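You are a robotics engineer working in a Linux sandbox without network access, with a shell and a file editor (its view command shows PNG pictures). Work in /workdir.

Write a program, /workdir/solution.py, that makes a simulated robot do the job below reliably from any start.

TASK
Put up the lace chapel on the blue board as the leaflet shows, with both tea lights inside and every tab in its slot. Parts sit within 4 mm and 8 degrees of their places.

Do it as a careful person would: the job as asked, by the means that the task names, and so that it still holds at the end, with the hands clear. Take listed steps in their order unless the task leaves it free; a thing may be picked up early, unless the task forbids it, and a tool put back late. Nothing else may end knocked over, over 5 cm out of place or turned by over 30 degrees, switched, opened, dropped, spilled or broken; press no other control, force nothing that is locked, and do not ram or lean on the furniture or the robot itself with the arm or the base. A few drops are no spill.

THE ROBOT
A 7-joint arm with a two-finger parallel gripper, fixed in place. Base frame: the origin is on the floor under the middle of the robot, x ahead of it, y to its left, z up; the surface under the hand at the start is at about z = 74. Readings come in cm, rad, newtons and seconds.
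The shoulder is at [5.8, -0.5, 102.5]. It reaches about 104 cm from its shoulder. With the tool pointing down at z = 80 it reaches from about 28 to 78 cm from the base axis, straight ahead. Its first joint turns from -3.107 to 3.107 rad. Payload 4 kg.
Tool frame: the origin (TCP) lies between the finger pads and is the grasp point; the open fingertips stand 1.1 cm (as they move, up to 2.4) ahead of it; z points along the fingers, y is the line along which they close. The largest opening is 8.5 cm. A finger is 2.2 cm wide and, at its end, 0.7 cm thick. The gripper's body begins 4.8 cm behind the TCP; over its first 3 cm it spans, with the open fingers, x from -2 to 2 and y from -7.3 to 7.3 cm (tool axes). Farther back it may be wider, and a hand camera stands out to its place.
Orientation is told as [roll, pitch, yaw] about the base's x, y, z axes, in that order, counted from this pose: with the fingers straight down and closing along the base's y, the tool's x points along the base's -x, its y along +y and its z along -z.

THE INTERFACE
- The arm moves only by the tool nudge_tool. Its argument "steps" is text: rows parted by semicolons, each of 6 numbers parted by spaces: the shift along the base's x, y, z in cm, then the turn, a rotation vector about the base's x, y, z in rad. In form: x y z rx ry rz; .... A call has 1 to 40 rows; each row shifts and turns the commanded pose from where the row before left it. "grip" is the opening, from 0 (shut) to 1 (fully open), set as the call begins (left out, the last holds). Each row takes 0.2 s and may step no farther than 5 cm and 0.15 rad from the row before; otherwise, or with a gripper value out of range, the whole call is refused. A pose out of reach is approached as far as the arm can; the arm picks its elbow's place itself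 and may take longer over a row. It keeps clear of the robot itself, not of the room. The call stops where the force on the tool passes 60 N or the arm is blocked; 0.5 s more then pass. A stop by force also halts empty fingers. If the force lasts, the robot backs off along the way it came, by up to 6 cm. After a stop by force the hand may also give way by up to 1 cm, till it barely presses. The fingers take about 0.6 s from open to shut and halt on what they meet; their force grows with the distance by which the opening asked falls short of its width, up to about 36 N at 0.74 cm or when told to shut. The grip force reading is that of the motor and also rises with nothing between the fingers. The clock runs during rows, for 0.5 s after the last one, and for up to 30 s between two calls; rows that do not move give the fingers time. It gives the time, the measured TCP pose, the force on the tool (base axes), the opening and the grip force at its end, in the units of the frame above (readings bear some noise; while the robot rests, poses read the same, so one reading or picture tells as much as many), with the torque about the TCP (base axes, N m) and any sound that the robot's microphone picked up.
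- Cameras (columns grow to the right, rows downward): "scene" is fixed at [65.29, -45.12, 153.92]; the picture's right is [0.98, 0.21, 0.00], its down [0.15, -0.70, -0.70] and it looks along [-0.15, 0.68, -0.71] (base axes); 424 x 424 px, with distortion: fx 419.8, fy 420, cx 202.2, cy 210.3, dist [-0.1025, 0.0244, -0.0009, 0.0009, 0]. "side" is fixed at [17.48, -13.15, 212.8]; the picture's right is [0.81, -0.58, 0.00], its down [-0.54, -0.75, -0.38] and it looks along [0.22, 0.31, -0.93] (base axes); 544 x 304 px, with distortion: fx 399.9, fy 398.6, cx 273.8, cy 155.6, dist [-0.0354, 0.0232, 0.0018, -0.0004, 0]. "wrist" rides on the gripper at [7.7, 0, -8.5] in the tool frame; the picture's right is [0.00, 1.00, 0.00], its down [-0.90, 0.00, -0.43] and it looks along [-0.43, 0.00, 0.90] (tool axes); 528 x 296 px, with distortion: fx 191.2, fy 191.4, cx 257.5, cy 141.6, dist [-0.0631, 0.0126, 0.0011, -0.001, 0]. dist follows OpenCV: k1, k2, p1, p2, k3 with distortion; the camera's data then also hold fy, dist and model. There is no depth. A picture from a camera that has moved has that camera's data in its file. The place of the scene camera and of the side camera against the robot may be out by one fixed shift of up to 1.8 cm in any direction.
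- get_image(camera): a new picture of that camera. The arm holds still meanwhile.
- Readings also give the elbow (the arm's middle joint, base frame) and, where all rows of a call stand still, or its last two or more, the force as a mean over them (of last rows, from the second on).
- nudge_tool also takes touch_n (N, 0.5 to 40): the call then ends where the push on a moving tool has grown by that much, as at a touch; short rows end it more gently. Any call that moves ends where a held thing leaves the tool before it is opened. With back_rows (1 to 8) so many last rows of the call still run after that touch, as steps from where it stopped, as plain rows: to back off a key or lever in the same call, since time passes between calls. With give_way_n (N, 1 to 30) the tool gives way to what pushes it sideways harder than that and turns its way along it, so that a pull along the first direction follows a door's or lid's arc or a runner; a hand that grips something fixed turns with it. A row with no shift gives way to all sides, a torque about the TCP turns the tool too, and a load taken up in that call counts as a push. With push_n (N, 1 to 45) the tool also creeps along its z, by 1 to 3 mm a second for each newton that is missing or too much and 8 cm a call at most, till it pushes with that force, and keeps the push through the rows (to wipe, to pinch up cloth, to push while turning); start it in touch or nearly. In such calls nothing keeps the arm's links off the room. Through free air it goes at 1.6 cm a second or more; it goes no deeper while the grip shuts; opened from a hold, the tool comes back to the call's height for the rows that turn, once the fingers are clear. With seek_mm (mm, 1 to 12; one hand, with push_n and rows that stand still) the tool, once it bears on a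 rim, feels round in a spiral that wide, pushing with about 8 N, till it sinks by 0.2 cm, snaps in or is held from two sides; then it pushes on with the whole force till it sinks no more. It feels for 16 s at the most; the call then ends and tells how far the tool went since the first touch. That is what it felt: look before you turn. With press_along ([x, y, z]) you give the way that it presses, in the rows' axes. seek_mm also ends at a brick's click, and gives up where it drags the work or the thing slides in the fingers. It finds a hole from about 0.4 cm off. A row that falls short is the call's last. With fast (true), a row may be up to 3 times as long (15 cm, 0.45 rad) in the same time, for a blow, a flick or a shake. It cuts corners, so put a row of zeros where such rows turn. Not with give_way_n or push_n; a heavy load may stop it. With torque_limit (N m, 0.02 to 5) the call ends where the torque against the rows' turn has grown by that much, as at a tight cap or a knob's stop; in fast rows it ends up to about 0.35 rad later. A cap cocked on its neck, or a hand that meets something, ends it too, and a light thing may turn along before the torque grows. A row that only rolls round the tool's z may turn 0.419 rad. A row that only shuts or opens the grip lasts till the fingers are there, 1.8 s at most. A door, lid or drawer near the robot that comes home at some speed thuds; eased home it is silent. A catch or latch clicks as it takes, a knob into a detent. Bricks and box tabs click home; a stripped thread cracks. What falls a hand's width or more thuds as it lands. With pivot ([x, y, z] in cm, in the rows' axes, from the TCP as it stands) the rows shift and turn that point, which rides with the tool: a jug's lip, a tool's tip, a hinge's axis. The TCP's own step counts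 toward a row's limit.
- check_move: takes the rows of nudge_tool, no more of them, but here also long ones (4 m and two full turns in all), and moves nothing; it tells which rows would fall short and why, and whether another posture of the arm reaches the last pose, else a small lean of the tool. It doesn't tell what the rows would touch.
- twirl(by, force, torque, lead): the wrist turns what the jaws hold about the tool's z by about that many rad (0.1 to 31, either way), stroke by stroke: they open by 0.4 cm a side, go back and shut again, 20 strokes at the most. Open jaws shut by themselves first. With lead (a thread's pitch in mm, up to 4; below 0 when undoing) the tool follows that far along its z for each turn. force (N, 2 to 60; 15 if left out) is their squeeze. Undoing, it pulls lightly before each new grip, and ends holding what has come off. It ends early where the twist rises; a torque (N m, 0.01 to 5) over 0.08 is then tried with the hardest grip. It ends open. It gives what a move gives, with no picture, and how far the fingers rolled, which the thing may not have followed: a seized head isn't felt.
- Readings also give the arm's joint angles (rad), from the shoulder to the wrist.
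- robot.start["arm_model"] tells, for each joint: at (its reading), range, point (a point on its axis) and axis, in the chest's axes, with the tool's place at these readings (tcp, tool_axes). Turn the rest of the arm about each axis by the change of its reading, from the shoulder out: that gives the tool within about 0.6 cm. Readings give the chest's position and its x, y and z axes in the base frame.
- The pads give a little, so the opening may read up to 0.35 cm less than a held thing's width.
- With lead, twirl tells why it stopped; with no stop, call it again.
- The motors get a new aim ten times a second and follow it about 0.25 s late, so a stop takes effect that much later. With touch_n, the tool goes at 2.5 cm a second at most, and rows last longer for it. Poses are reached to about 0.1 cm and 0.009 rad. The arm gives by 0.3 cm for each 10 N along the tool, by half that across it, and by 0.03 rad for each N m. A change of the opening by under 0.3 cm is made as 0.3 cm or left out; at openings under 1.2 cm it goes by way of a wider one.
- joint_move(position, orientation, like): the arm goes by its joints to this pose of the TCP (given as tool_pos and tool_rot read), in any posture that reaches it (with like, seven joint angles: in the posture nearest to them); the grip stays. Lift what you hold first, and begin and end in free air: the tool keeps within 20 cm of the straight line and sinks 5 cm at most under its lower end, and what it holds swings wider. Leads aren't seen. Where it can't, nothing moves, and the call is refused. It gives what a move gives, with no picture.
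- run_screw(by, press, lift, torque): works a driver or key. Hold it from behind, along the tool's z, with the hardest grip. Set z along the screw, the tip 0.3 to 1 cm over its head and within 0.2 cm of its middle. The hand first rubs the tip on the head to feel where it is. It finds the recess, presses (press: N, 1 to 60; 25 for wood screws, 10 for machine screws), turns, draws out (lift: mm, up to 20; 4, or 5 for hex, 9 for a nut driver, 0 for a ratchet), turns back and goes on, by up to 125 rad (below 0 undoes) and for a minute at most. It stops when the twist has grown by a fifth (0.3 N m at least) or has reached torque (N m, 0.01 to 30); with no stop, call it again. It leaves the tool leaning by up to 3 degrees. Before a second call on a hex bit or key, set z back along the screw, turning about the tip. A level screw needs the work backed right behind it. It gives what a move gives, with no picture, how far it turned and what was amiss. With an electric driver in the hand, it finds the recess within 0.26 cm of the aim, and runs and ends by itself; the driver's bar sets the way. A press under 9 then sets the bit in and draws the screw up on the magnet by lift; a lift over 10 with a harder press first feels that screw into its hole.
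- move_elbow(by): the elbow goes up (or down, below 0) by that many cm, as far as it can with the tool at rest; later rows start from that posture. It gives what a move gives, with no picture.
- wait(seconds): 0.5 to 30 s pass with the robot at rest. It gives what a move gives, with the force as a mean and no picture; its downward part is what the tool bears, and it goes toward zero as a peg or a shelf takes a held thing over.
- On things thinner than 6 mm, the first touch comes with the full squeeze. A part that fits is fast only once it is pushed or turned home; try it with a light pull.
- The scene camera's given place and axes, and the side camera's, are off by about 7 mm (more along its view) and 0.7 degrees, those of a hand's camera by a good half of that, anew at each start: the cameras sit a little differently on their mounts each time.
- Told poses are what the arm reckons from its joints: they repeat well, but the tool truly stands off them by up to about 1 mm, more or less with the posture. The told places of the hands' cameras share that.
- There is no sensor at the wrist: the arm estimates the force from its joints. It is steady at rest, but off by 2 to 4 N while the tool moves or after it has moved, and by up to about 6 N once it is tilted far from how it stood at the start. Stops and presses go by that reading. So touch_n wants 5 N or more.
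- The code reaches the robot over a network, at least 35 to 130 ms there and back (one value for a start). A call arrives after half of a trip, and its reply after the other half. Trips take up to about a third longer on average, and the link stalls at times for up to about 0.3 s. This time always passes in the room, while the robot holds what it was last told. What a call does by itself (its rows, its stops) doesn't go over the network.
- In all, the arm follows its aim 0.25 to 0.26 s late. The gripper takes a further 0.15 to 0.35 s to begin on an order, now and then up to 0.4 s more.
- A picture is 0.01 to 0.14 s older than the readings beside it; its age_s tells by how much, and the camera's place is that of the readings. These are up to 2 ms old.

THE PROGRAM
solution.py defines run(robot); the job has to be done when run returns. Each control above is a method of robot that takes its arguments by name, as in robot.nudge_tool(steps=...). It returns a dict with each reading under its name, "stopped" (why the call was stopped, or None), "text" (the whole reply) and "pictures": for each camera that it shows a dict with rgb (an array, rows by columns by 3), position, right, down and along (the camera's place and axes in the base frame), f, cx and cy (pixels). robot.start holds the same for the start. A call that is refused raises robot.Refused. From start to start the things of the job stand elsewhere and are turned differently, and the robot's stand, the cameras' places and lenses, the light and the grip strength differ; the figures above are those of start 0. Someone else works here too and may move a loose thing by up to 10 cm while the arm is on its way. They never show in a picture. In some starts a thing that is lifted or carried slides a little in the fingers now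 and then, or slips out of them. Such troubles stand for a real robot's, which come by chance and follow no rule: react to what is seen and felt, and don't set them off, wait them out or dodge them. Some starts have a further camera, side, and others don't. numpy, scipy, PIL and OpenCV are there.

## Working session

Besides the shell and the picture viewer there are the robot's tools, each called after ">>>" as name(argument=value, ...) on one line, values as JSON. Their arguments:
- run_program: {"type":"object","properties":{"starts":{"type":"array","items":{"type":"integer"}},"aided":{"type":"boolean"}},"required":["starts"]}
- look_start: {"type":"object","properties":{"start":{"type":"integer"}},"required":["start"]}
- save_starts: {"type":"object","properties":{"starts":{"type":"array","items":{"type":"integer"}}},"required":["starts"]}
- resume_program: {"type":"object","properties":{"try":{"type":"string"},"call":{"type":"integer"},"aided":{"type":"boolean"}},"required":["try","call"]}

Start 0 reads:
time_s: 0.0
tool_pos: [43.65, 14.52, 106.39]
tool_rot: [0.0, 0.002, 0.0]
force: [0.0, 0.0, 0.0]
moment: [0.0, 0.0, 0.0]
grip_width: 8.51
finger_force: 0.0
joint angles: [-0.374, 0.412, -1.089, 1.513, 0.365, 1.438, 2.412]
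elbow: [20.9, -6.78, 141.3]
chest position: [-0.0, -0.0, 102.49]
chest axes: [[1.0, 0.0, 0.0], [0.0, 1.0, 0.0], [0.0, 0.0, 1.0]]
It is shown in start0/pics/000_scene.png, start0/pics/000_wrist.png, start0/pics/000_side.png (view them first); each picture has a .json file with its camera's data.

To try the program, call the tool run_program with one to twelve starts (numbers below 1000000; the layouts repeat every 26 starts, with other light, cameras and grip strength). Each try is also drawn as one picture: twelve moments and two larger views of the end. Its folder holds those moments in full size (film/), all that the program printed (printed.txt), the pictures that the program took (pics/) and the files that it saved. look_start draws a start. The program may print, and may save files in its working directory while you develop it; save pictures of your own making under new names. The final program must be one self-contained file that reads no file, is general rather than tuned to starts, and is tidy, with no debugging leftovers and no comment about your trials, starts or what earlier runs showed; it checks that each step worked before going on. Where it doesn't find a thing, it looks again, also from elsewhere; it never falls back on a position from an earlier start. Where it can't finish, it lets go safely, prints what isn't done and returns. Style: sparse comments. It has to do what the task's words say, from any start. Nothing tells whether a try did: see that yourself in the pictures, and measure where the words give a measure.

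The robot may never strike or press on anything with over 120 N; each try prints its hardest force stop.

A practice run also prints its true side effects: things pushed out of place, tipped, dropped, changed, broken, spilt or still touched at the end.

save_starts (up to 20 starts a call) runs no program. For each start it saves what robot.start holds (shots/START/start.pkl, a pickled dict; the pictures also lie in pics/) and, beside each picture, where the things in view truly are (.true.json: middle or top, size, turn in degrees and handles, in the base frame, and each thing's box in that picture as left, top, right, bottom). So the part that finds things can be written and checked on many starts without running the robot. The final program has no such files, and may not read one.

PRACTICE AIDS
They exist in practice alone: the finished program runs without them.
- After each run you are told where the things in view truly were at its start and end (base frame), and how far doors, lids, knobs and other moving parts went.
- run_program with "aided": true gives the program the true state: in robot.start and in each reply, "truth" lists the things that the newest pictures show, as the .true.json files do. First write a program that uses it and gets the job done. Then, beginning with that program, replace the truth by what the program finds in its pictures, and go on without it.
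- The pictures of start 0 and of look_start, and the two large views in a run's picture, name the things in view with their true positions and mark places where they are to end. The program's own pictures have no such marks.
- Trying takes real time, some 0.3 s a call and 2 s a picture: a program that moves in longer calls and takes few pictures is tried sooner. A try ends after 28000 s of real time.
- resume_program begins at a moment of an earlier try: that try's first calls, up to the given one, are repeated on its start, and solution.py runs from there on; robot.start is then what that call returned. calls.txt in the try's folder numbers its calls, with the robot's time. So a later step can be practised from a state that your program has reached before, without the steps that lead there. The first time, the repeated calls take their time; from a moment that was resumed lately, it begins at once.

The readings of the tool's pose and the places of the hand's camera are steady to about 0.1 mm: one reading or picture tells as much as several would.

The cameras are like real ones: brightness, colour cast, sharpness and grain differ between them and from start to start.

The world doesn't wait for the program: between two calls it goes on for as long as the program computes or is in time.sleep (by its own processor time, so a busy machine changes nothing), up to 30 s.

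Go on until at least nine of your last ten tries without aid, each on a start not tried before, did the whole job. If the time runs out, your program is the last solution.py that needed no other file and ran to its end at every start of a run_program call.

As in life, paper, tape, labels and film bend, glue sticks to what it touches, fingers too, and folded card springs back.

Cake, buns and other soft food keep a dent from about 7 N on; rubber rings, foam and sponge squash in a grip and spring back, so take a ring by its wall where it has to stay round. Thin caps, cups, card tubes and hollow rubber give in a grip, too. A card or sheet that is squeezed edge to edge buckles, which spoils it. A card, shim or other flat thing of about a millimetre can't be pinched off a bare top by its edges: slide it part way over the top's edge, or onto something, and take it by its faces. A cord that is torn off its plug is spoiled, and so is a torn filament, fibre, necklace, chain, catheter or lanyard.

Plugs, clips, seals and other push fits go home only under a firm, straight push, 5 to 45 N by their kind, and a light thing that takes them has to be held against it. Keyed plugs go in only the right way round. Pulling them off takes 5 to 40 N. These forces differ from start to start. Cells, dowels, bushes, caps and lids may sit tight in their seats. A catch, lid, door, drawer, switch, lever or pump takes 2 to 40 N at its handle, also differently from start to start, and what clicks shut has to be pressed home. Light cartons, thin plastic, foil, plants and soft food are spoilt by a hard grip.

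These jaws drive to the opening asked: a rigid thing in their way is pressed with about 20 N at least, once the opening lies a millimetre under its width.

```bash
cd /workdir; ls -laR . | head -50; for f in start0/pics/*.json; do echo $f; cat $f; echo; done
```

```text
.:
total 16
drwxr-xr-x  4 agent agent 4096 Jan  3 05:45 .
drwxr-xr-x 22 root  root  4096 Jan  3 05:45 ..
drwxr-xr-x  2 agent agent 4096 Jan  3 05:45 pics
drwxr-xr-x  3 agent agent 4096 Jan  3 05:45 start0

./pics:
total 8
drwxr-xr-x 2 agent agent 4096 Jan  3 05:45 .
drwxr-xr-x 4 agent agent 4096 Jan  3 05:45 ..

./start0:
total 12
drwxr-xr-x 3 agent agent 4096 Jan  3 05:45 .
drwxr-xr-x 4 agent agent 4096 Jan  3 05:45 ..
drwxr-xr-x 2 agent agent 4096 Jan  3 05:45 pics

./start0/pics:
total 812
drwxr-xr-x 2 agent agent   4096 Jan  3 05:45 .
drwxr-xr-x 3 agent agent   4096 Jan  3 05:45 ..
-rw-r--r-- 1 agent agent    275 Jan  1  1970 000_scene.json
-rw-r--r-- 1 agent agent 257746 Jan  1  1970 000_scene.png
-rw-r--r-- 1 agent agent    274 Jan  1  1970 000_side.json
-rw-r--r-- 1 agent agent 275410 Jan  1  1970 000_side.png
-rw-r--r-- 1 agent agent    270 Jan  1  1970 000_wrist.json
-rw-r--r-- 1 agent agent 270723 Jan  1  1970 000_wrist.png
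start0/pics/000_scene.json
{"position": [65.29, -45.12, 153.92], "right": [0.9768, 0.2143, 0.0], "down": [0.1529, -0.6967, -0.7008], "along": [-0.1502, 0.6846, -0.7133], "f": 419.8, "cx": 202.2, "cy": 210.3, "fy": 420.0, "dist": [-0.1025, 0.0244, -0.0009, 0.0009, 0], "model": "radial", "age_s": 0.064}
start0/pics/000_side.json
{"position": [17.48, -13.15, 212.8], "right": [0.8145, -0.5802, 0.0], "down": [-0.537, -0.7539, -0.3786], "along": [0.2197, 0.3084, -0.9256], "f": 399.9, "cx": 273.8, "cy": 155.6, "fy": 398.6, "dist": [-0.0354, 0.0232, 0.0018, -0.0004, 0], "model": "radial", "age_s": 0.061}
start0/pics/000_wrist.json
{"position": [36.0, 14.39, 114.83], "right": [-0.0004, 1.0, 0.0001], "down": [0.9035, 0.0004, 0.4286], "along": [0.4286, 0.0002, -0.9035], "f": 191.2, "cx": 257.5, "cy": 141.6, "fy": 191.4, "dist": [-0.0631, 0.0126, 0.0011, -0.001, 0], "model": "radial", "age_s": 0.021}
```

View /workdir/start0/pics/000_scene.png

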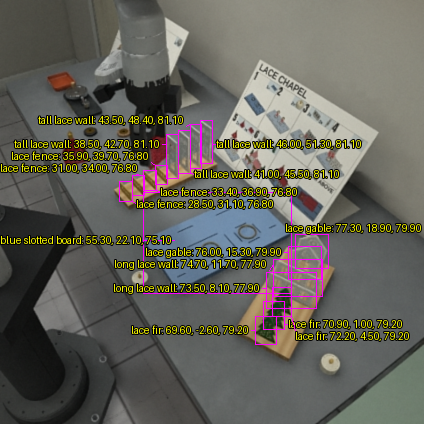

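View /workdir/start0/pics/000_wrist.png

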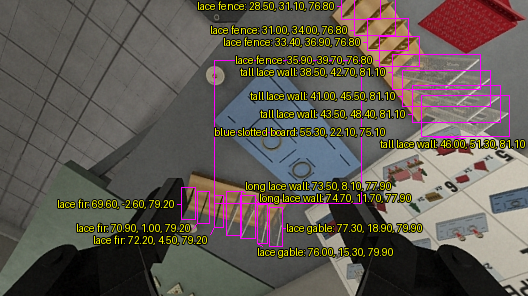

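View /workdir/start0/pics/000_side.png

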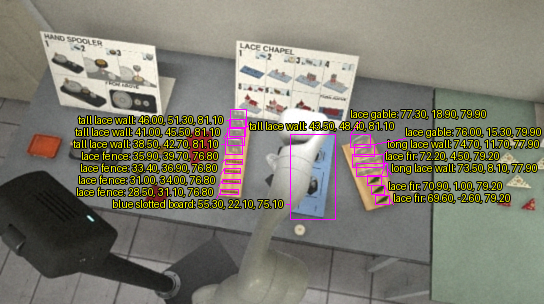

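>>> save_starts(starts=[0,1,2,3,4,5,6,7,8,9,10,11,12,13,14,15,16,17,18,19])

```text
shots/0: start.pkl, pics/000_scene.true.json, pics/000_wrist.true.json, pics/000_side.true.json
shots/1: start.pkl, pics/000_scene.true.json, pics/000_wrist.true.json, pics/000_side.true.json
shots/2: start.pkl, pics/000_scene.true.json, pics/000_wrist.true.json, pics/000_side.true.json
shots/3: start.pkl, pics/000_scene.true.json, pics/000_wrist.true.json, pics/000_side.true.json
shots/4: start.pkl, pics/000_scene.true.json, pics/000_wrist.true.json, pics/000_side.true.json
shots/5: start.pkl, pics/000_scene.true.json, pics/000_wrist.true.json, pics/000_side.true.json
shots/6: start.pkl, pics/000_scene.true.json, pics/000_wrist.true.json, pics/000_side.true.json
shots/7: start.pkl, pics/000_scene.true.json, pics/000_wrist.true.json, pics/000_side.true.json
shots/8: start.pkl, pics/000_scene.true.json, pics/000_wrist.true.json, pics/000_side.true.json
shots/9: start.pkl, pics/000_scene.true.json, pics/000_wrist.true.json, pics/000_side.true.json
shots/10: start.pkl, pics/000_scene.true.json, pics/000_wrist.true.json, pics/000_side.true.json
shots/11: start.pkl, pics/000_scene.true.json, pics/000_wrist.true.json, pics/000_side.true.json
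shots/12: start.pkl, pics/000_scene.true.json, pics/000_wrist.true.json, pics/000_side.true.json
shots/13: start.pkl, pics/000_scene.true.json, pics/000_wrist.true.json, pics/000_side.true.json
shots/14: start.pkl, pics/000_scene.true.json, pics/000_wrist.true.json, pics/000_side.true.json
shots/15: start.pkl, pics/000_scene.true.json, pics/000_wrist.true.json, pics/000_side.true.json
shots/16: start.pkl, pics/000_scene.true.json, pics/000_wrist.true.json, pics/000_side.true.json
shots/17: start.pkl, pics/000_scene.true.json, pics/000_wrist.true.json, pics/000_side.true.json
shots/18: start.pkl, pics/000_scene.true.json, pics/000_wrist.true.json, pics/000_side.true.json
shots/19: start.pkl, pics/000_scene.true.json, pics/000_wrist.true.json, pics/000_side.true.json
```

>>> look_start(start=1)

```text
time_s: 0.0
tool_pos: [32.07, -33.51, 99.34]
tool_rot: [0.0, 0.0, 0.002]
force: [0.0, 0.0, 0.0]
moment: [0.0, 0.0, 0.0]
grip_width: 8.52
finger_force: 0.1
joint angles: [-0.897, 0.325, 0.021, 1.639, -0.007, 1.178, -2.222]
elbow: [14.01, -10.79, 142.4]
chest position: [-0.0, 0.01, 102.48]
chest axes: [[1.0, 0.0004, 0.0], [-0.0004, 1.0, 0.0], [0.0, 0.0, 1.0]]
pictures: runs/002_start1/pics/000_scene.png, runs/002_start1/pics/000_wrist.png, runs/002_start1/pics/000_side.png
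```

```bash
cd /workdir; cat shots/0/pics/000_scene.true.json; echo; python3 -c "
import pickle
d=pickle.load(open('shots/0/start.pkl','rb'))
for k,v in d.items():
    if k=='pictures':
        for c,p in v.items():
            print(c,{a:(b if a!='rgb' else b.shape) for a,b in p.items()})
    else: print(k,v)
"; nproc; free -g; python3 -V; pip list 2>/dev/null
```

```text
{"time_s": 0.0, "things": [{"name": "blue slotted board", "centre": [55.3, 22.1, 75.1], "size": [32.0, 17.0, 2.2], "yaw": -136.0, "tilt": 0, "foot_top_z": [74.0, 76.2], "box": [143, 192, 291, 293]}, {"name": "lace fence", "centre": [28.5, 31.1, 76.8], "size": [5.8, 0.2, 4.2], "yaw": -41.0, "tilt": 0, "foot_top_z": [74.6, 78.9], "box": [119, 181, 132, 201]}, {"name": "lace fence", "centre": [31.0, 34.0, 76.8], "size": [5.8, 0.2, 4.2], "yaw": -41.0, "tilt": 0, "foot_top_z": [74.6, 78.9], "box": [132, 175, 144, 195]}, {"name": "lace fence", "centre": [33.4, 36.9, 76.8], "size": [5.8, 0.2, 4.2], "yaw": -41.0, "tilt": 0, "foot_top_z": [74.6, 78.9], "box": [143, 170, 156, 190]}, {"name": "lace fence", "centre": [35.9, 39.7, 76.8], "size": [5.8, 0.2, 4.2], "yaw": -41.0, "tilt": 0, "foot_top_z": [74.6, 78.9], "box": [155, 165, 167, 184]}, {"name": "tall lace wall", "centre": [38.5, 42.7, 81.1], "size": [5.0, 0.2, 13.0], "yaw": -41.0, "tilt": 1, "foot_top_z": [74.7, 87.6], "box": [166, 134, 178, 178]}, {"name": "tall lace wall", "centre": [41.0, 45.5, 81.1], "size": [5.0, 0.2, 13.0], "yaw": -41.0, "tilt": 1, "foot_top_z": [74.7, 87.6], "box": [178, 130, 190, 173]}, {"name": "tall lace wall", "centre": [43.5, 48.4, 81.1], "size": [5.0, 0.2, 13.0], "yaw": -41.0, "tilt": 1, "foot_top_z": [74.7, 87.6], "box": [190, 124, 201, 168]}, {"name": "tall lace wall", "centre": [46.0, 51.3, 81.1], "size": [5.0, 0.2, 13.0],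 "yaw": -41.0, "tilt": 1, "foot_top_z": [74.7, 87.6], "box": [200, 120, 212, 163]}, {"name": "lace fir", "centre": [69.6, -2.6, 79.2], "size": [4.6, 0.2, 9.2], "yaw": -20.0, "tilt": 0, "foot_top_z": [74.6, 83.8], "box": [255, 316, 276, 344]}, {"name": "lace fir", "centre": [70.9, 1.0, 79.2], "size": [4.6, 0.2, 9.2], "yaw": -20.0, "tilt": 0, "foot_top_z": [74.6, 83.8], "box": [263, 301, 284, 329]}, {"name": "lace fir", "centre": [72.2, 4.5, 79.2], "size": [4.6, 0.2, 9.2], "yaw": -20.0, "tilt": 0, "foot_top_z": [74.6, 83.8], "box": [272, 287, 291, 316]}, {"name": "long lace wall", "centre": [73.5, 8.1, 77.9], "size": [10.4, 0.2, 6.6], "yaw": -20.0, "tilt": 0, "foot_top_z": [74.6, 81.2], "box": [266, 272, 316, 308]}, {"name": "long lace wall", "centre": [74.7, 11.7, 77.9], "size": [10.4, 0.2, 6.6], "yaw": -20.0, "tilt": 0, "foot_top_z": [74.6, 81.2], "box": [273, 259, 322, 296]}, {"name": "lace gable", "centre": [76.0, 15.3, 79.9], "size": [6.6, 0.2, 10.4], "yaw": -20.0, "tilt": 0, "foot_top_z": [74.6, 85.1], "box": [288, 246, 321, 279]}, {"name": "lace gable", "centre": [77.3, 18.9, 79.9], "size": [6.6, 0.2, 10.4], "yaw": -20.0, "tilt": 0, "foot_top_z": [74.6, 85.1], "box": [295, 234, 328, 268]}]}
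stopped None
text time_s: 0.0
tool_pos: [43.65, 14.52, 106.39]
tool_rot: [0.0, 0.002, 0.0]
force: [0.0, 0.0, 0.0]
moment: [0.0, 0.0, 0.0]
grip_width: 8.51
finger_force: 0.0
joint angles: [-0.374, 0.412, -1.089, 1.513, 0.365, 1.438, 2.412]
elbow: [20.9, -6.78, 141.3]
chest position: [-0.0, -0.0, 102.49]
chest axes: [[1.0, 0.0, 0.0], [0.0, 1.0, 0.0], [0.0, 0.0, 1.0]]
time_s 0.0
tool_pos [43.65, 14.52, 106.39]
tool_rot [0.0, 0.002, 0.0]
force [0.0, 0.0, 0.0]
moment [0.0, 0.0, 0.0]
grip_width 8.51
finger_force 0.0
joint angles [-0.374, 0.412, -1.089, 1.513, 0.365, 1.438, 2.412]
elbow [20.9, -6.78, 141.3]
chest position [-0.0, -0.0, 102.49]
chest axes [[1.0, 0.0, 0.0], [0.0, 1.0, 0.0], [0.0, 0.0, 1.0]]
scene {'position': array([ 65.29, -45.12, 153.92]), 'right': array([0.9768, 0.2143, 0.    ]), 'down': array([ 0.1529, -0.6967, -0.7008]), 'along': array([-0.1502,  0.6846, -0.7133]), 'f': 419.8, 'cx': 202.2, 'cy': 210.3, 'fy': 420.0, 'dist': array([-0.1025,  0.0244, -0.0009,  0.0009,  0.    ]), 'model': 'radial', 'age_s': 0.064, 'rgb': (424, 424, 3)}
wrist {'position': array([ 36.  ,  14.39, 114.83]), 'right': array([-4.e-04,  1.e+00,  1.e-04]), 'down': array([9.035e-01, 4.000e-04, 4.286e-01]), 'along': array([ 4.286e-01,  2.000e-04, -9.035e-01]), 'f': 191.2, 'cx': 257.5, 'cy': 141.6, 'fy': 191.4, 'dist': array([-0.0631,  0.0126,  0.0011, -0.001 ,  0.    ]), 'model': 'radial', 'age_s': 0.021, 'rgb': (296, 528, 3)}
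side {'position': array([ 17.48, -13.15, 212.8 ]), 'right': array([ 0.8145, -0.5802,  0.    ]), 'down': array([-0.537 , -0.7539, -0.3786]), 'along': array([ 0.2197,  0.3084, -0.9256]), 'f': 399.9, 'cx': 273.8, 'cy': 155.6, 'fy': 398.6, 'dist': array([-0.0354,  0.0232,  0.0018, -0.0004,  0.    ]), 'model': 'radial', 'age_s': 0.061, 'rgb': (304, 544, 3)}
arm_model {'at': [-0.37385, 0.4112, -1.08978, 1.51355, 0.3646, 1.4385, 2.41205], 'range': [[-3.05433, 3.05433], [-2.19911, 2.19911], [-3.05433, 3.05433], [0.03491, 2.53073], [-3.05433, 3.05433], [-2.04204, 2.04204], [-3.05433, 3.05433]], 'point': [[6.0, 0.0, -12.84], [5.8, -0.5, 0.0], [13.4, -4.17, 19.28], [20.85, -6.77, 38.79], [35.88, 7.46, 36.26], [43.69, 14.48, 34.86], [43.66, 14.5, 18.12]], 'axis': [[0.0, 0.0, 1.0], [0.3653, 0.9309, 0.0], [-0.3721, 0.146, -0.9166], [-0.5874, 0.7276, 0.3544], [-0.7387, -0.6609, 0.1323], [-0.6666, 0.7454, 0.001], [0.001, -0.0005, 1.0]], 'slides': [False, False, False, False, False, False, False], 'tcp': [43.65, 14.51, 3.91], 'tool_axes': [[-1.0, -0.0002, 0.001], [-0.0002, 1.0, 0.0005], [-0.001, 0.0005, -1.0]]}
2
               total        used        free      shared  buff/cache   available
Mem:               3           0           3           0           0           3
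Swap:              0           0           0
Python 3.13.15
```

>>> save_starts(starts=[20,21,22,23,24,25])

```text
shots/20: start.pkl, pics/000_scene.true.json, pics/000_wrist.true.json, pics/000_side.true.json
shots/21: start.pkl, pics/000_scene.true.json, pics/000_wrist.true.json, pics/000_side.true.json
shots/22: start.pkl, pics/000_scene.true.json, pics/000_wrist.true.json, pics/000_side.true.json
shots/23: start.pkl, pics/000_scene.true.json, pics/000_wrist.true.json, pics/000_side.true.json
shots/24: start.pkl, pics/000_scene.true.json, pics/000_wrist.true.json, pics/000_side.true.json
shots/25: start.pkl, pics/000_scene.true.json, pics/000_wrist.true.json, pics/000_side.true.json
```

```bash
cd /workdir; python3 -c "
import json,glob
for s in range(26):
    seen={}
    for c in ['scene','wrist','side']:
        try: d=json.load(open(f'shots/{s}/pics/000_{c}.true.json'))
        except Exception as e: continue
        for t in d['things']:
            seen[(t['name'],tuple(t['centre']))]=t
    print('start',s, len(seen))
    if s<4:
      for t in seen.values(): print('  ',{k:v for k,v in t.items() if k!='box'})
    else:
      from collections import Counter
      print(Counter(k[0] for k in seen))
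      print([ (t['centre'],t['size'],t['yaw']) for t in seen.values() if 'board' in t['name']])
"; python3 -c "import numpy,scipy,cv2,PIL;print(numpy.__version__,scipy.__version__,cv2.__version__,PIL.__version__)"; python3 -c "import matplotlib"; python3 -c "import torch"; python3 -c "import mujoco"; which gcc g++
```

```text
start 0 16
   {'name': 'blue slotted board', 'centre': [55.3, 22.1, 75.1], 'size': [32.0, 17.0, 2.2], 'yaw': -136.0, 'tilt': 0, 'foot_top_z': [74.0, 76.2]}
   {'name': 'lace fence', 'centre': [28.5, 31.1, 76.8], 'size': [5.8, 0.2, 4.2], 'yaw': -41.0, 'tilt': 0, 'foot_top_z': [74.6, 78.9]}
   {'name': 'lace fence', 'centre': [31.0, 34.0, 76.8], 'size': [5.8, 0.2, 4.2], 'yaw': -41.0, 'tilt': 0, 'foot_top_z': [74.6, 78.9]}
   {'name': 'lace fence', 'centre': [33.4, 36.9, 76.8], 'size': [5.8, 0.2, 4.2], 'yaw': -41.0, 'tilt': 0, 'foot_top_z': [74.6, 78.9]}
   {'name': 'lace fence', 'centre': [35.9, 39.7, 76.8], 'size': [5.8, 0.2, 4.2], 'yaw': -41.0, 'tilt': 0, 'foot_top_z': [74.6, 78.9]}
   {'name': 'tall lace wall', 'centre': [38.5, 42.7, 81.1], 'size': [5.0, 0.2, 13.0], 'yaw': -41.0, 'tilt': 1, 'foot_top_z': [74.7, 87.6]}
   {'name': 'tall lace wall', 'centre': [41.0, 45.5, 81.1], 'size': [5.0, 0.2, 13.0], 'yaw': -41.0, 'tilt': 1, 'foot_top_z': [74.7, 87.6]}
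   {'name': 'tall lace wall', 'centre': [43.5, 48.4, 81.1], 'size': [5.0, 0.2, 13.0], 'yaw': -41.0, 'tilt': 1, 'foot_top_z': [74.7, 87.6]}
   {'name': 'tall lace wall', 'centre': [46.0, 51.3, 81.1], 'size': [5.0, 0.2, 13.0], 'yaw': -41.0, 'tilt': 1, 'foot_top_z': [74.7, 87.6]}
   {'name': 'lace fir', 'centre': [69.6, -2.6, 79.2], 'size': [4.6, 0.2, 9.2], 'yaw': -20.0, 'tilt': 0, 'foot_top_z': [74.6, 83.8]}
   {'name': 'lace fir', 'centre': [70.9, 1.0, 79.2], 'size': [4.6, 0.2, 9.2], 'yaw': -20.0, 'tilt': 0, 'foot_top_z': [74.6, 83.8]}
   {'name': 'lace fir', 'centre': [72.2, 4.5, 79.2], 'size': [4.6, 0.2, 9.2], 'yaw': -20.0, 'tilt': 0, 'foot_top_z': [74.6, 83.8]}
   {'name': 'long lace wall', 'centre': [73.5, 8.1, 77.9], 'size': [10.4, 0.2, 6.6], 'yaw': -20.0, 'tilt': 0, 'foot_top_z': [74.6, 81.2]}
   {'name': 'long lace wall', 'centre': [74.7, 11.7, 77.9], 'size': [10.4, 0.2, 6.6], 'yaw': -20.0, 'tilt': 0, 'foot_top_z': [74.6, 81.2]}
   {'name': 'lace gable', 'centre': [76.0, 15.3, 79.9], 'size': [6.6, 0.2, 10.4], 'yaw': -20.0, 'tilt': 0, 'foot_top_z': [74.6, 85.1]}
   {'name': 'lace gable', 'centre': [77.3, 18.9, 79.9], 'size': [6.6, 0.2, 10.4], 'yaw': -20.0, 'tilt': 0, 'foot_top_z': [74.6, 85.1]}
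start 1 16
   {'name': 'blue slotted board', 'centre': [48.0, -20.2, 75.1], 'size': [32.0, 17.0, 2.2], 'yaw': -105.0, 'tilt': 0, 'foot_top_z': [74.0, 76.2]}
   {'name': 'lace fence', 'centre': [35.5, 3.4, 76.8], 'size': [5.8, 0.2, 4.2], 'yaw': -90.0, 'tilt': 0, 'foot_top_z': [74.6, 78.9]}
   {'name': 'lace fence', 'centre': [39.3, 3.4, 76.8], 'size': [5.8, 0.2, 4.2], 'yaw': -90.0, 'tilt': 0, 'foot_top_z': [74.6, 78.9]}
   {'name': 'lace fence', 'centre': [43.1, 3.4, 76.8], 'size': [5.8, 0.2, 4.2], 'yaw': -90.0, 'tilt': 0, 'foot_top_z': [74.6, 78.9]}
   {'name': 'lace fence', 'centre': [46.9, 3.4, 76.8], 'size': [5.8, 0.2, 4.2], 'yaw': -90.0, 'tilt': 0, 'foot_top_z': [74.6, 78.9]}
   {'name': 'tall lace wall', 'centre': [50.8, 3.4, 81.1], 'size': [5.0, 0.2, 13.0], 'yaw': -90.0, 'tilt': 1, 'foot_top_z': [74.7, 87.6]}
   {'name': 'tall lace wall', 'centre': [54.6, 3.5, 81.1], 'size': [5.0, 0.2, 13.0], 'yaw': -90.0, 'tilt': 1, 'foot_top_z': [74.7, 87.6]}
   {'name': 'tall lace wall', 'centre': [58.4, 3.5, 81.1], 'size': [5.0, 0.2, 13.0], 'yaw': -90.0, 'tilt': 1, 'foot_top_z': [74.7, 87.6]}
   {'name': 'tall lace wall', 'centre': [62.2, 3.5, 81.1], 'size': [5.0, 0.2, 13.0], 'yaw': -90.0, 'tilt': 1, 'foot_top_z': [74.7, 87.6]}
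   {'name': 'lace fir', 'centre': [28.3, -48.5, 79.2], 'size': [4.6, 0.2, 9.2], 'yaw': -87.0, 'tilt': 0, 'foot_top_z': [74.6, 83.8]}
   {'name': 'lace fir', 'centre': [32.1, -48.2, 79.2], 'size': [4.6, 0.2, 9.2], 'yaw': -87.0, 'tilt': 0, 'foot_top_z': [74.6, 83.8]}
   {'name': 'lace fir', 'centre': [35.8, -48.0, 79.2], 'size': [4.6, 0.2, 9.2], 'yaw': -87.0, 'tilt': 0, 'foot_top_z': [74.6, 83.8]}
   {'name': 'long lace wall', 'centre': [39.6, -47.8, 77.9], 'size': [10.4, 0.2, 6.6], 'yaw': -87.0, 'tilt': 0, 'foot_top_z': [74.6, 81.2]}
   {'name': 'long lace wall', 'centre': [43.4, -47.6, 77.9], 'size': [10.4, 0.2, 6.6], 'yaw': -87.0, 'tilt': 0, 'foot_top_z': [74.6, 81.2]}
   {'name': 'lace gable', 'centre': [47.2, -47.4, 79.9], 'size': [6.6, 0.2, 10.4], 'yaw': -87.0, 'tilt': 0, 'foot_top_z': [74.6, 85.1]}
   {'name': 'lace gable', 'centre': [51.0, -47.2, 79.9], 'size': [6.6, 0.2, 10.4], 'yaw': -87.0, 'tilt': 0, 'foot_top_z': [74.6, 85.1]}
start 2 16
   {'name': 'blue slotted board', 'centre': [61.3, 10.5, 75.1], 'size': [32.0, 17.0, 2.2], 'yaw': -123.0, 'tilt': 0, 'foot_top_z': [74.0, 76.2]}
   {'name': 'lace fence', 'centre': [30.3, 21.8, 76.8], 'size': [5.8, 0.2, 4.2], 'yaw': -45.0, 'tilt': 0, 'foot_top_z': [74.6, 78.9]}
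   {'name': 'lace fence', 'centre': [33.0, 24.5, 76.8], 'size': [5.8, 0.2, 4.2], 'yaw': -45.0, 'tilt': 0, 'foot_top_z': [74.6, 78.9]}
   {'name': 'lace fence', 'centre': [35.7, 27.2, 76.8], 'size': [5.8, 0.2, 4.2], 'yaw': -45.0, 'tilt': 0, 'foot_top_z': [74.6, 78.9]}
   {'name': 'lace fence', 'centre': [38.4, 29.9, 76.8], 'size': [5.8, 0.2, 4.2], 'yaw': -45.0, 'tilt': 0, 'foot_top_z': [74.6, 78.9]}
   {'name': 'tall lace wall', 'centre': [41.2, 32.7, 81.1], 'size': [5.0, 0.2, 13.0], 'yaw': -45.0, 'tilt': 1, 'foot_top_z': [74.7, 87.6]}
   {'name': 'tall lace wall', 'centre': [43.9, 35.4, 81.1], 'size': [5.0, 0.2, 13.0], 'yaw': -45.0, 'tilt': 1, 'foot_top_z': [74.7, 87.6]}
   {'name': 'tall lace wall', 'centre': [46.5, 38.1, 81.1], 'size': [5.0, 0.2, 13.0], 'yaw': -45.0, 'tilt': 1, 'foot_top_z': [74.7, 87.6]}
   {'name': 'tall lace wall', 'centre': [49.2, 40.7, 81.1], 'size': [5.0, 0.2, 13.0], 'yaw': -45.0, 'tilt': 1, 'foot_top_z': [74.7, 87.6]}
   {'name': 'lace fir', 'centre': [65.6, -16.3, 79.2], 'size': [4.6, 0.2, 9.2], 'yaw': -50.0, 'tilt': 0, 'foot_top_z': [74.6, 83.8]}
   {'name': 'lace fir', 'centre': [68.5, -13.8, 79.2], 'size': [4.6, 0.2, 9.2], 'yaw': -50.0, 'tilt': 0, 'foot_top_z': [74.6, 83.8]}
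   {'name': 'lace fir', 'centre': [71.4, -11.4, 79.2], 'size': [4.6, 0.2, 9.2], 'yaw': -50.0, 'tilt': 0, 'foot_top_z': [74.6, 83.8]}
   {'name': 'long lace wall', 'centre': [74.3, -8.9, 77.9], 'size': [10.4, 0.2, 6.6], 'yaw': -50.0, 'tilt': 0, 'foot_top_z': [74.6, 81.2]}
   {'name': 'long lace wall', 'centre': [77.2, -6.5, 77.9], 'size': [10.4, 0.2, 6.6], 'yaw': -50.0, 'tilt': 0, 'foot_top_z': [74.6, 81.2]}
   {'name': 'lace gable', 'centre': [80.1, -4.0, 79.9], 'size': [6.6, 0.2, 10.4], 'yaw': -50.0, 'tilt': 0, 'foot_top_z': [74.6, 85.1]}
   {'name': 'lace gable', 'centre': [83.0, -1.6, 79.9], 'size': [6.6, 0.2, 10.4], 'yaw': -50.0, 'tilt': 0, 'foot_top_z': [74.6, 85.1]}
start 3 16
   {'name': 'blue slotted board', 'centre': [49.2, 28.7, 75.1], 'size': [32.0, 17.0, 2.2], 'yaw': -65.0, 'tilt': 0, 'foot_top_z': [74.0, 76.2]}
   {'name': 'lace fence', 'centre': [24.2, 39.3, 76.8], 'size': [5.8, 0.2, 4.2], 'yaw': -45.0, 'tilt': 0, 'foot_top_z': [74.6, 78.9]}
   {'name': 'lace fence', 'centre': [26.9, 42.0, 76.8], 'size': [5.8, 0.2, 4.2], 'yaw': -45.0, 'tilt': 0, 'foot_top_z': [74.6, 78.9]}
   {'name': 'lace fence', 'centre': [29.6, 44.7, 76.8], 'size': [5.8, 0.2, 4.2], 'yaw': -45.0, 'tilt': 0, 'foot_top_z': [74.6, 78.9]}
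   {'name': 'lace fence', 'centre': [32.3, 47.4, 76.8], 'size': [5.8, 0.2, 4.2], 'yaw': -45.0, 'tilt': 0, 'foot_top_z': [74.6, 78.9]}
   {'name': 'tall lace wall', 'centre': [35.1, 50.1, 81.1], 'size': [5.0, 0.2, 13.0], 'yaw': -45.0, 'tilt': 1, 'foot_top_z': [74.7, 87.6]}
   {'name': 'tall lace wall', 'centre': [37.8, 52.8, 81.1], 'size': [5.0, 0.2, 13.0], 'yaw': -45.0, 'tilt': 1, 'foot_top_z': [74.7, 87.6]}
   {'name': 'tall lace wall', 'centre': [40.5, 55.5, 81.1], 'size': [5.0, 0.2, 13.0], 'yaw': -45.0, 'tilt': 1, 'foot_top_z': [74.7, 87.6]}
   {'name': 'tall lace wall', 'centre': [43.2, 58.2, 81.1], 'size': [5.0, 0.2, 13.0], 'yaw': -45.0, 'tilt': 1, 'foot_top_z': [74.7, 87.6]}
   {'name': 'lace fir', 'centre': [61.8, 4.4, 79.2], 'size': [4.6, 0.2, 9.2], 'yaw': -48.0, 'tilt': 0, 'foot_top_z': [74.6, 83.8]}
   {'name': 'lace fir', 'centre': [64.6, 7.0, 79.2], 'size': [4.6, 0.2, 9.2], 'yaw': -48.0, 'tilt': 0, 'foot_top_z': [74.6, 83.8]}
   {'name': 'lace fir', 'centre': [67.4, 9.6, 79.2], 'size': [4.6, 0.2, 9.2], 'yaw': -48.0, 'tilt': 0, 'foot_top_z': [74.6, 83.8]}
   {'name': 'long lace wall', 'centre': [70.2, 12.1, 77.9], 'size': [10.4, 0.2, 6.6], 'yaw': -48.0, 'tilt': 0, 'foot_top_z': [74.6, 81.2]}
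   {'name': 'long lace wall', 'centre': [73.0, 14.7, 77.9], 'size': [10.4, 0.2, 6.6], 'yaw': -48.0, 'tilt': 0, 'foot_top_z': [74.6, 81.2]}
   {'name': 'lace gable', 'centre': [75.9, 17.2, 79.9], 'size': [6.6, 0.2, 10.4], 'yaw': -48.0, 'tilt': 0, 'foot_top_z': [74.6, 85.1]}
   {'name': 'lace gable', 'centre': [78.7, 19.8, 79.9], 'size': [6.6, 0.2, 10.4], 'yaw': -48.0, 'tilt': 0, 'foot_top_z': [74.6, 85.1]}
start 4 16
Counter({'lace fence': 4, 'tall lace wall': 4, 'lace fir': 3, 'long lace wall': 2, 'lace gable': 2, 'blue slotted board': 1})
[([49.7, -22.7, 75.1], [32.0, 17.0, 2.2], 177.0)]
start 5 16
Counter({'lace fence': 4, 'tall lace wall': 4, 'lace fir': 3, 'long lace wall': 2, 'lace gable': 2, 'blue slotted board': 1})
[([47.4, 28.0, 75.1], [32.0, 17.0, 2.2], -40.0)]
start 6 16
Counter({'lace fence': 4, 'tall lace wall': 4, 'lace fir': 3, 'long lace wall': 2, 'lace gable': 2, 'blue slotted board': 1})
[([45.5, 25.8, 75.1], [32.0, 17.0, 2.2], 134.0)]
start 7 16
Counter({'lace fence': 4, 'tall lace wall': 4, 'lace fir': 3, 'long lace wall': 2, 'lace gable': 2, 'blue slotted board': 1})
[([45.7, 26.4, 75.1], [32.0, 17.0, 2.2], -40.0)]
start 8 16
Counter({'lace fence': 4, 'tall lace wall': 4, 'lace fir': 3, 'long lace wall': 2, 'lace gable': 2, 'blue slotted board': 1})
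[([39.2, -24.0, 75.1], [32.0, 17.0, 2.2], -105.0)]
start 9 16
Counter({'lace fence': 4, 'tall lace wall': 4, 'lace fir': 3, 'long lace wall': 2, 'lace gable': 2, 'blue slotted board': 1})
[([43.3, -23.8, 75.1], [32.0, 17.0, 2.2], 176.0)]
start 10 16
Counter({'lace fence': 4, 'tall lace wall': 4, 'lace fir': 3, 'long lace wall': 2, 'lace gable': 2, 'blue slotted board': 1})
[([46.4, -27.4, 75.1], [32.0, 17.0, 2.2], -156.0)]
start 11 16
Counter({'lace fence': 4, 'tall lace wall': 4, 'lace fir': 3, 'long lace wall': 2, 'lace gable': 2, 'blue slotted board': 1})
[([63.2, 21.0, 75.1], [32.0, 17.0, 2.2], 52.0)]
start 12 16
Counter({'lace fence': 4, 'tall lace wall': 4, 'lace fir': 3, 'long lace wall': 2, 'lace gable': 2, 'blue slotted board': 1})
[([57.8, 20.2, 75.1], [32.0, 17.0, 2.2], -47.0)]
start 13 16
Counter({'lace fence': 4, 'tall lace wall': 4, 'lace fir': 3, 'long lace wall': 2, 'lace gable': 2, 'blue slotted board': 1})
[([46.3, -10.4, 75.1], [32.0, 17.0, 2.2], -172.0)]
start 14 16
Counter({'lace fence': 4, 'tall lace wall': 4, 'lace fir': 3, 'long lace wall': 2, 'lace gable': 2, 'blue slotted board': 1})
[([47.7, -35.3, 75.1], [32.0, 17.0, 2.2], 5.0)]
start 15 16
Counter({'lace fence': 4, 'tall lace wall': 4, 'lace fir': 3, 'long lace wall': 2, 'lace gable': 2, 'blue slotted board': 1})
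[([48.5, -22.6, 75.1], [32.0, 17.0, 2.2], -14.0)]
start 16 16
Counter({'lace fence': 4, 'tall lace wall': 4, 'lace fir': 3, 'long lace wall': 2, 'lace gable': 2, 'blue slotted board': 1})
[([46.3, -14.9, 75.1], [32.0, 17.0, 2.2], 161.0)]
start 17 16
Counter({'lace fence': 4, 'tall lace wall': 4, 'lace fir': 3, 'long lace wall': 2, 'lace gable': 2, 'blue slotted board': 1})
[([52.6, 32.6, 75.1], [32.0, 17.0, 2.2], -45.0)]
start 18 16
Counter({'lace fence': 4, 'tall lace wall': 4, 'lace fir': 3, 'long lace wall': 2, 'lace gable': 2, 'blue slotted board': 1})
[([52.7, 30.1, 75.1], [32.0, 17.0, 2.2], -40.0)]
start 19 16
Counter({'lace fence': 4, 'tall lace wall': 4, 'lace fir': 3, 'long lace wall': 2, 'lace gable': 2, 'blue slotted board': 1})
[([59.0, 30.8, 75.1], [32.0, 17.0, 2.2], -23.0)]
start 20 16
Counter({'lace fence': 4, 'tall lace wall': 4, 'lace fir': 3, 'long lace wall': 2, 'lace gable': 2, 'blue slotted board': 1})
[([50.1, 25.9, 75.1], [32.0, 17.0, 2.2], 43.0)]
start 21 16
Counter({'lace fence': 4, 'tall lace wall': 4, 'lace fir': 3, 'long lace wall': 2, 'lace gable': 2, 'blue slotted board': 1})
[([55.2, 20.6, 75.1], [32.0, 17.0, 2.2], -120.0)]
start 22 16
Counter({'lace fence': 4, 'tall lace wall': 4, 'lace fir': 3, 'long lace wall': 2, 'lace gable': 2, 'blue slotted board': 1})
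[([47.7, -15.0, 75.1], [32.0, 17.0, 2.2], -80.0)]
start 23 16
Counter({'lace fence': 4, 'tall lace wall': 4, 'lace fir': 3, 'long lace wall': 2, 'lace gable': 2, 'blue slotted board': 1})
[([45.0, 36.4, 75.1], [32.0, 17.0, 2.2], -154.0)]
start 24 16
Counter({'lace fence': 4, 'tall lace wall': 4, 'lace fir': 3, 'long lace wall': 2, 'lace gable': 2, 'blue slotted board': 1})
[([46.0, -10.3, 75.1], [32.0, 17.0, 2.2], -6.0)]
start 25 16
Counter({'lace fence': 4, 'tall lace wall': 4, 'lace fir': 3, 'long lace wall': 2, 'lace gable': 2, 'blue slotted board': 1})
[([60.0, 23.2, 75.1], [32.0, 17.0, 2.2], -125.0)]
2.3.5 1.16.1 4.12.0 12.3.0Traceback (most recent call last):
  File "<string>", line 1, in <module>
    import matplotlib
ModuleNotFoundError: No module named 'matplotlib'
Traceback (most recent call last):
  File "<string>", line 1, in <module>
    import torch
ModuleNotFoundError: No module named 'torch'
which: no gcc in (/usr/local/sbin:/usr/local/bin:/usr/sbin:/usr/bin:/sbin:/bin)
which: no g++ in (/usr/local/sbin:/usr/local/bin:/usr/sbin:/usr/bin:/sbin:/bin)
```

```bash
cd /workdir; mkdir -p v; cat > mont.py <<'E'
import pickle,sys,cv2,numpy as np
cam=sys.argv[1]; ss=list(map(int,sys.argv[3:])); ims=[]
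for s in ss:
    d=pickle.load(open(f'shots/{s}/start.pkl','rb'))
    if cam not in d['pictures']: print(s,'none'); continue
    im=d['pictures'][cam]['rgb'][:,:,::-1].copy(); print(s,im.shape,d['pictures'][cam]['f'],d['pictures'][cam]['position'],d['tool_pos'],d['tool_rot'])
    k=min(640/im.shape[1],480/im.shape[0]); im=cv2.resize(im,None,fx=k,fy=k,interpolation=cv2.INTER_CUBIC)
    c=np.zeros((480,640,3),np.uint8); c[:im.shape[0],:im.shape[1]]=im[:480,:640]; cv2.putText(c,str(s),(5,25),0,0.8,(0,255,255),2); ims.append(c)
while len(ims)%3: ims.append(np.zeros((480,640,3),np.uint8))
cv2.imwrite(sys.argv[2],np.vstack([np.hstack(ims[i:i+3]) for i in range(0,len(ims),3)]))
E
python3 mont.py scene v/a.png 0 1 2 3 4 5 6 7 8;python3 mont.py wrist v/b.png 0 1 2 3 4 5 6 7 8
```

```text
0 (424, 424, 3) 419.8 [ 65.29 -45.12 153.92] [43.65, 14.52, 106.39] [0.0, 0.002, 0.0]
1 (424, 424, 3) 413.5 [ 30.45  51.4  151.28] [32.07, -33.51, 99.34] [0.0, 0.0, 0.002]
2 (424, 424, 3) 510.9 [ 96.22 -78.7  171.63] [44.63, 23.85, 107.82] [0.0, 0.0, 0.0]
3 (424, 424, 3) 531.6 [120.2  -78.75 197.97] [34.81, 29.74, 104.78] [0.0, 0.0, 0.0]
4 (424, 424, 3) 392.6 [  27.43 -104.87  136.91] [53.88, 7.06, 98.45] [0.0, -0.002, 0.002]
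5 (424, 424, 3) 531.6 [ 57.21 -99.55 200.31] [33.8, 28.88, 101.66] [0.0, 0.002, -0.002]
6 (424, 424, 3) 362.5 [ 89.18 -27.95 150.93] [47.05, 0.39, 108.48] [0.0, 0.0, 0.0]
7 (424, 424, 3) 393.6 [ 56.21 -29.16 164.26] [20.41, 41.74, 99.13] [0.0, 0.0, 0.0]
8 (424, 424, 3) 374.5 [ 40.99 -85.08 159.72] [28.44, -35.17, 105.45] [0.0, -0.002, 0.002]
0 (296, 528, 3) 191.2 [ 36.    14.39 114.83] [43.65, 14.52, 106.39] [0.0, 0.002, 0.0]
1 (296, 528, 3) 191.2 [ 24.44 -33.62 107.77] [32.07, -33.51, 99.34] [0.0, 0.0, 0.002]
2 (296, 528, 3) 191.2 [ 37.03  23.74 116.26] [44.63, 23.85, 107.82] [0.0, 0.0, 0.0]
3 (296, 528, 3) 191.2 [ 27.19  29.63 113.2 ] [34.81, 29.74, 104.78] [0.0, 0.0, 0.0]
4 (296, 528, 3) 191.2 [ 46.25   6.96 106.84] [53.88, 7.06, 98.45] [0.0, -0.002, 0.002]
5 (296, 528, 3) 191.2 [ 26.16  28.77 110.1 ] [33.8, 28.88, 101.66] [0.0, 0.002, -0.002]
6 (296, 528, 3) 191.2 [ 39.42   0.3  116.92] [47.05, 0.39, 108.48] [0.0, 0.0, 0.0]
7 (296, 528, 3) 191.2 [ 12.78  41.63 107.55] [20.41, 41.74, 99.13] [0.0, 0.0, 0.0]
8 (296, 528, 3) 191.2 [ 20.79 -35.29 113.85] [28.44, -35.17, 105.45] [0.0, -0.002, 0.002]
```

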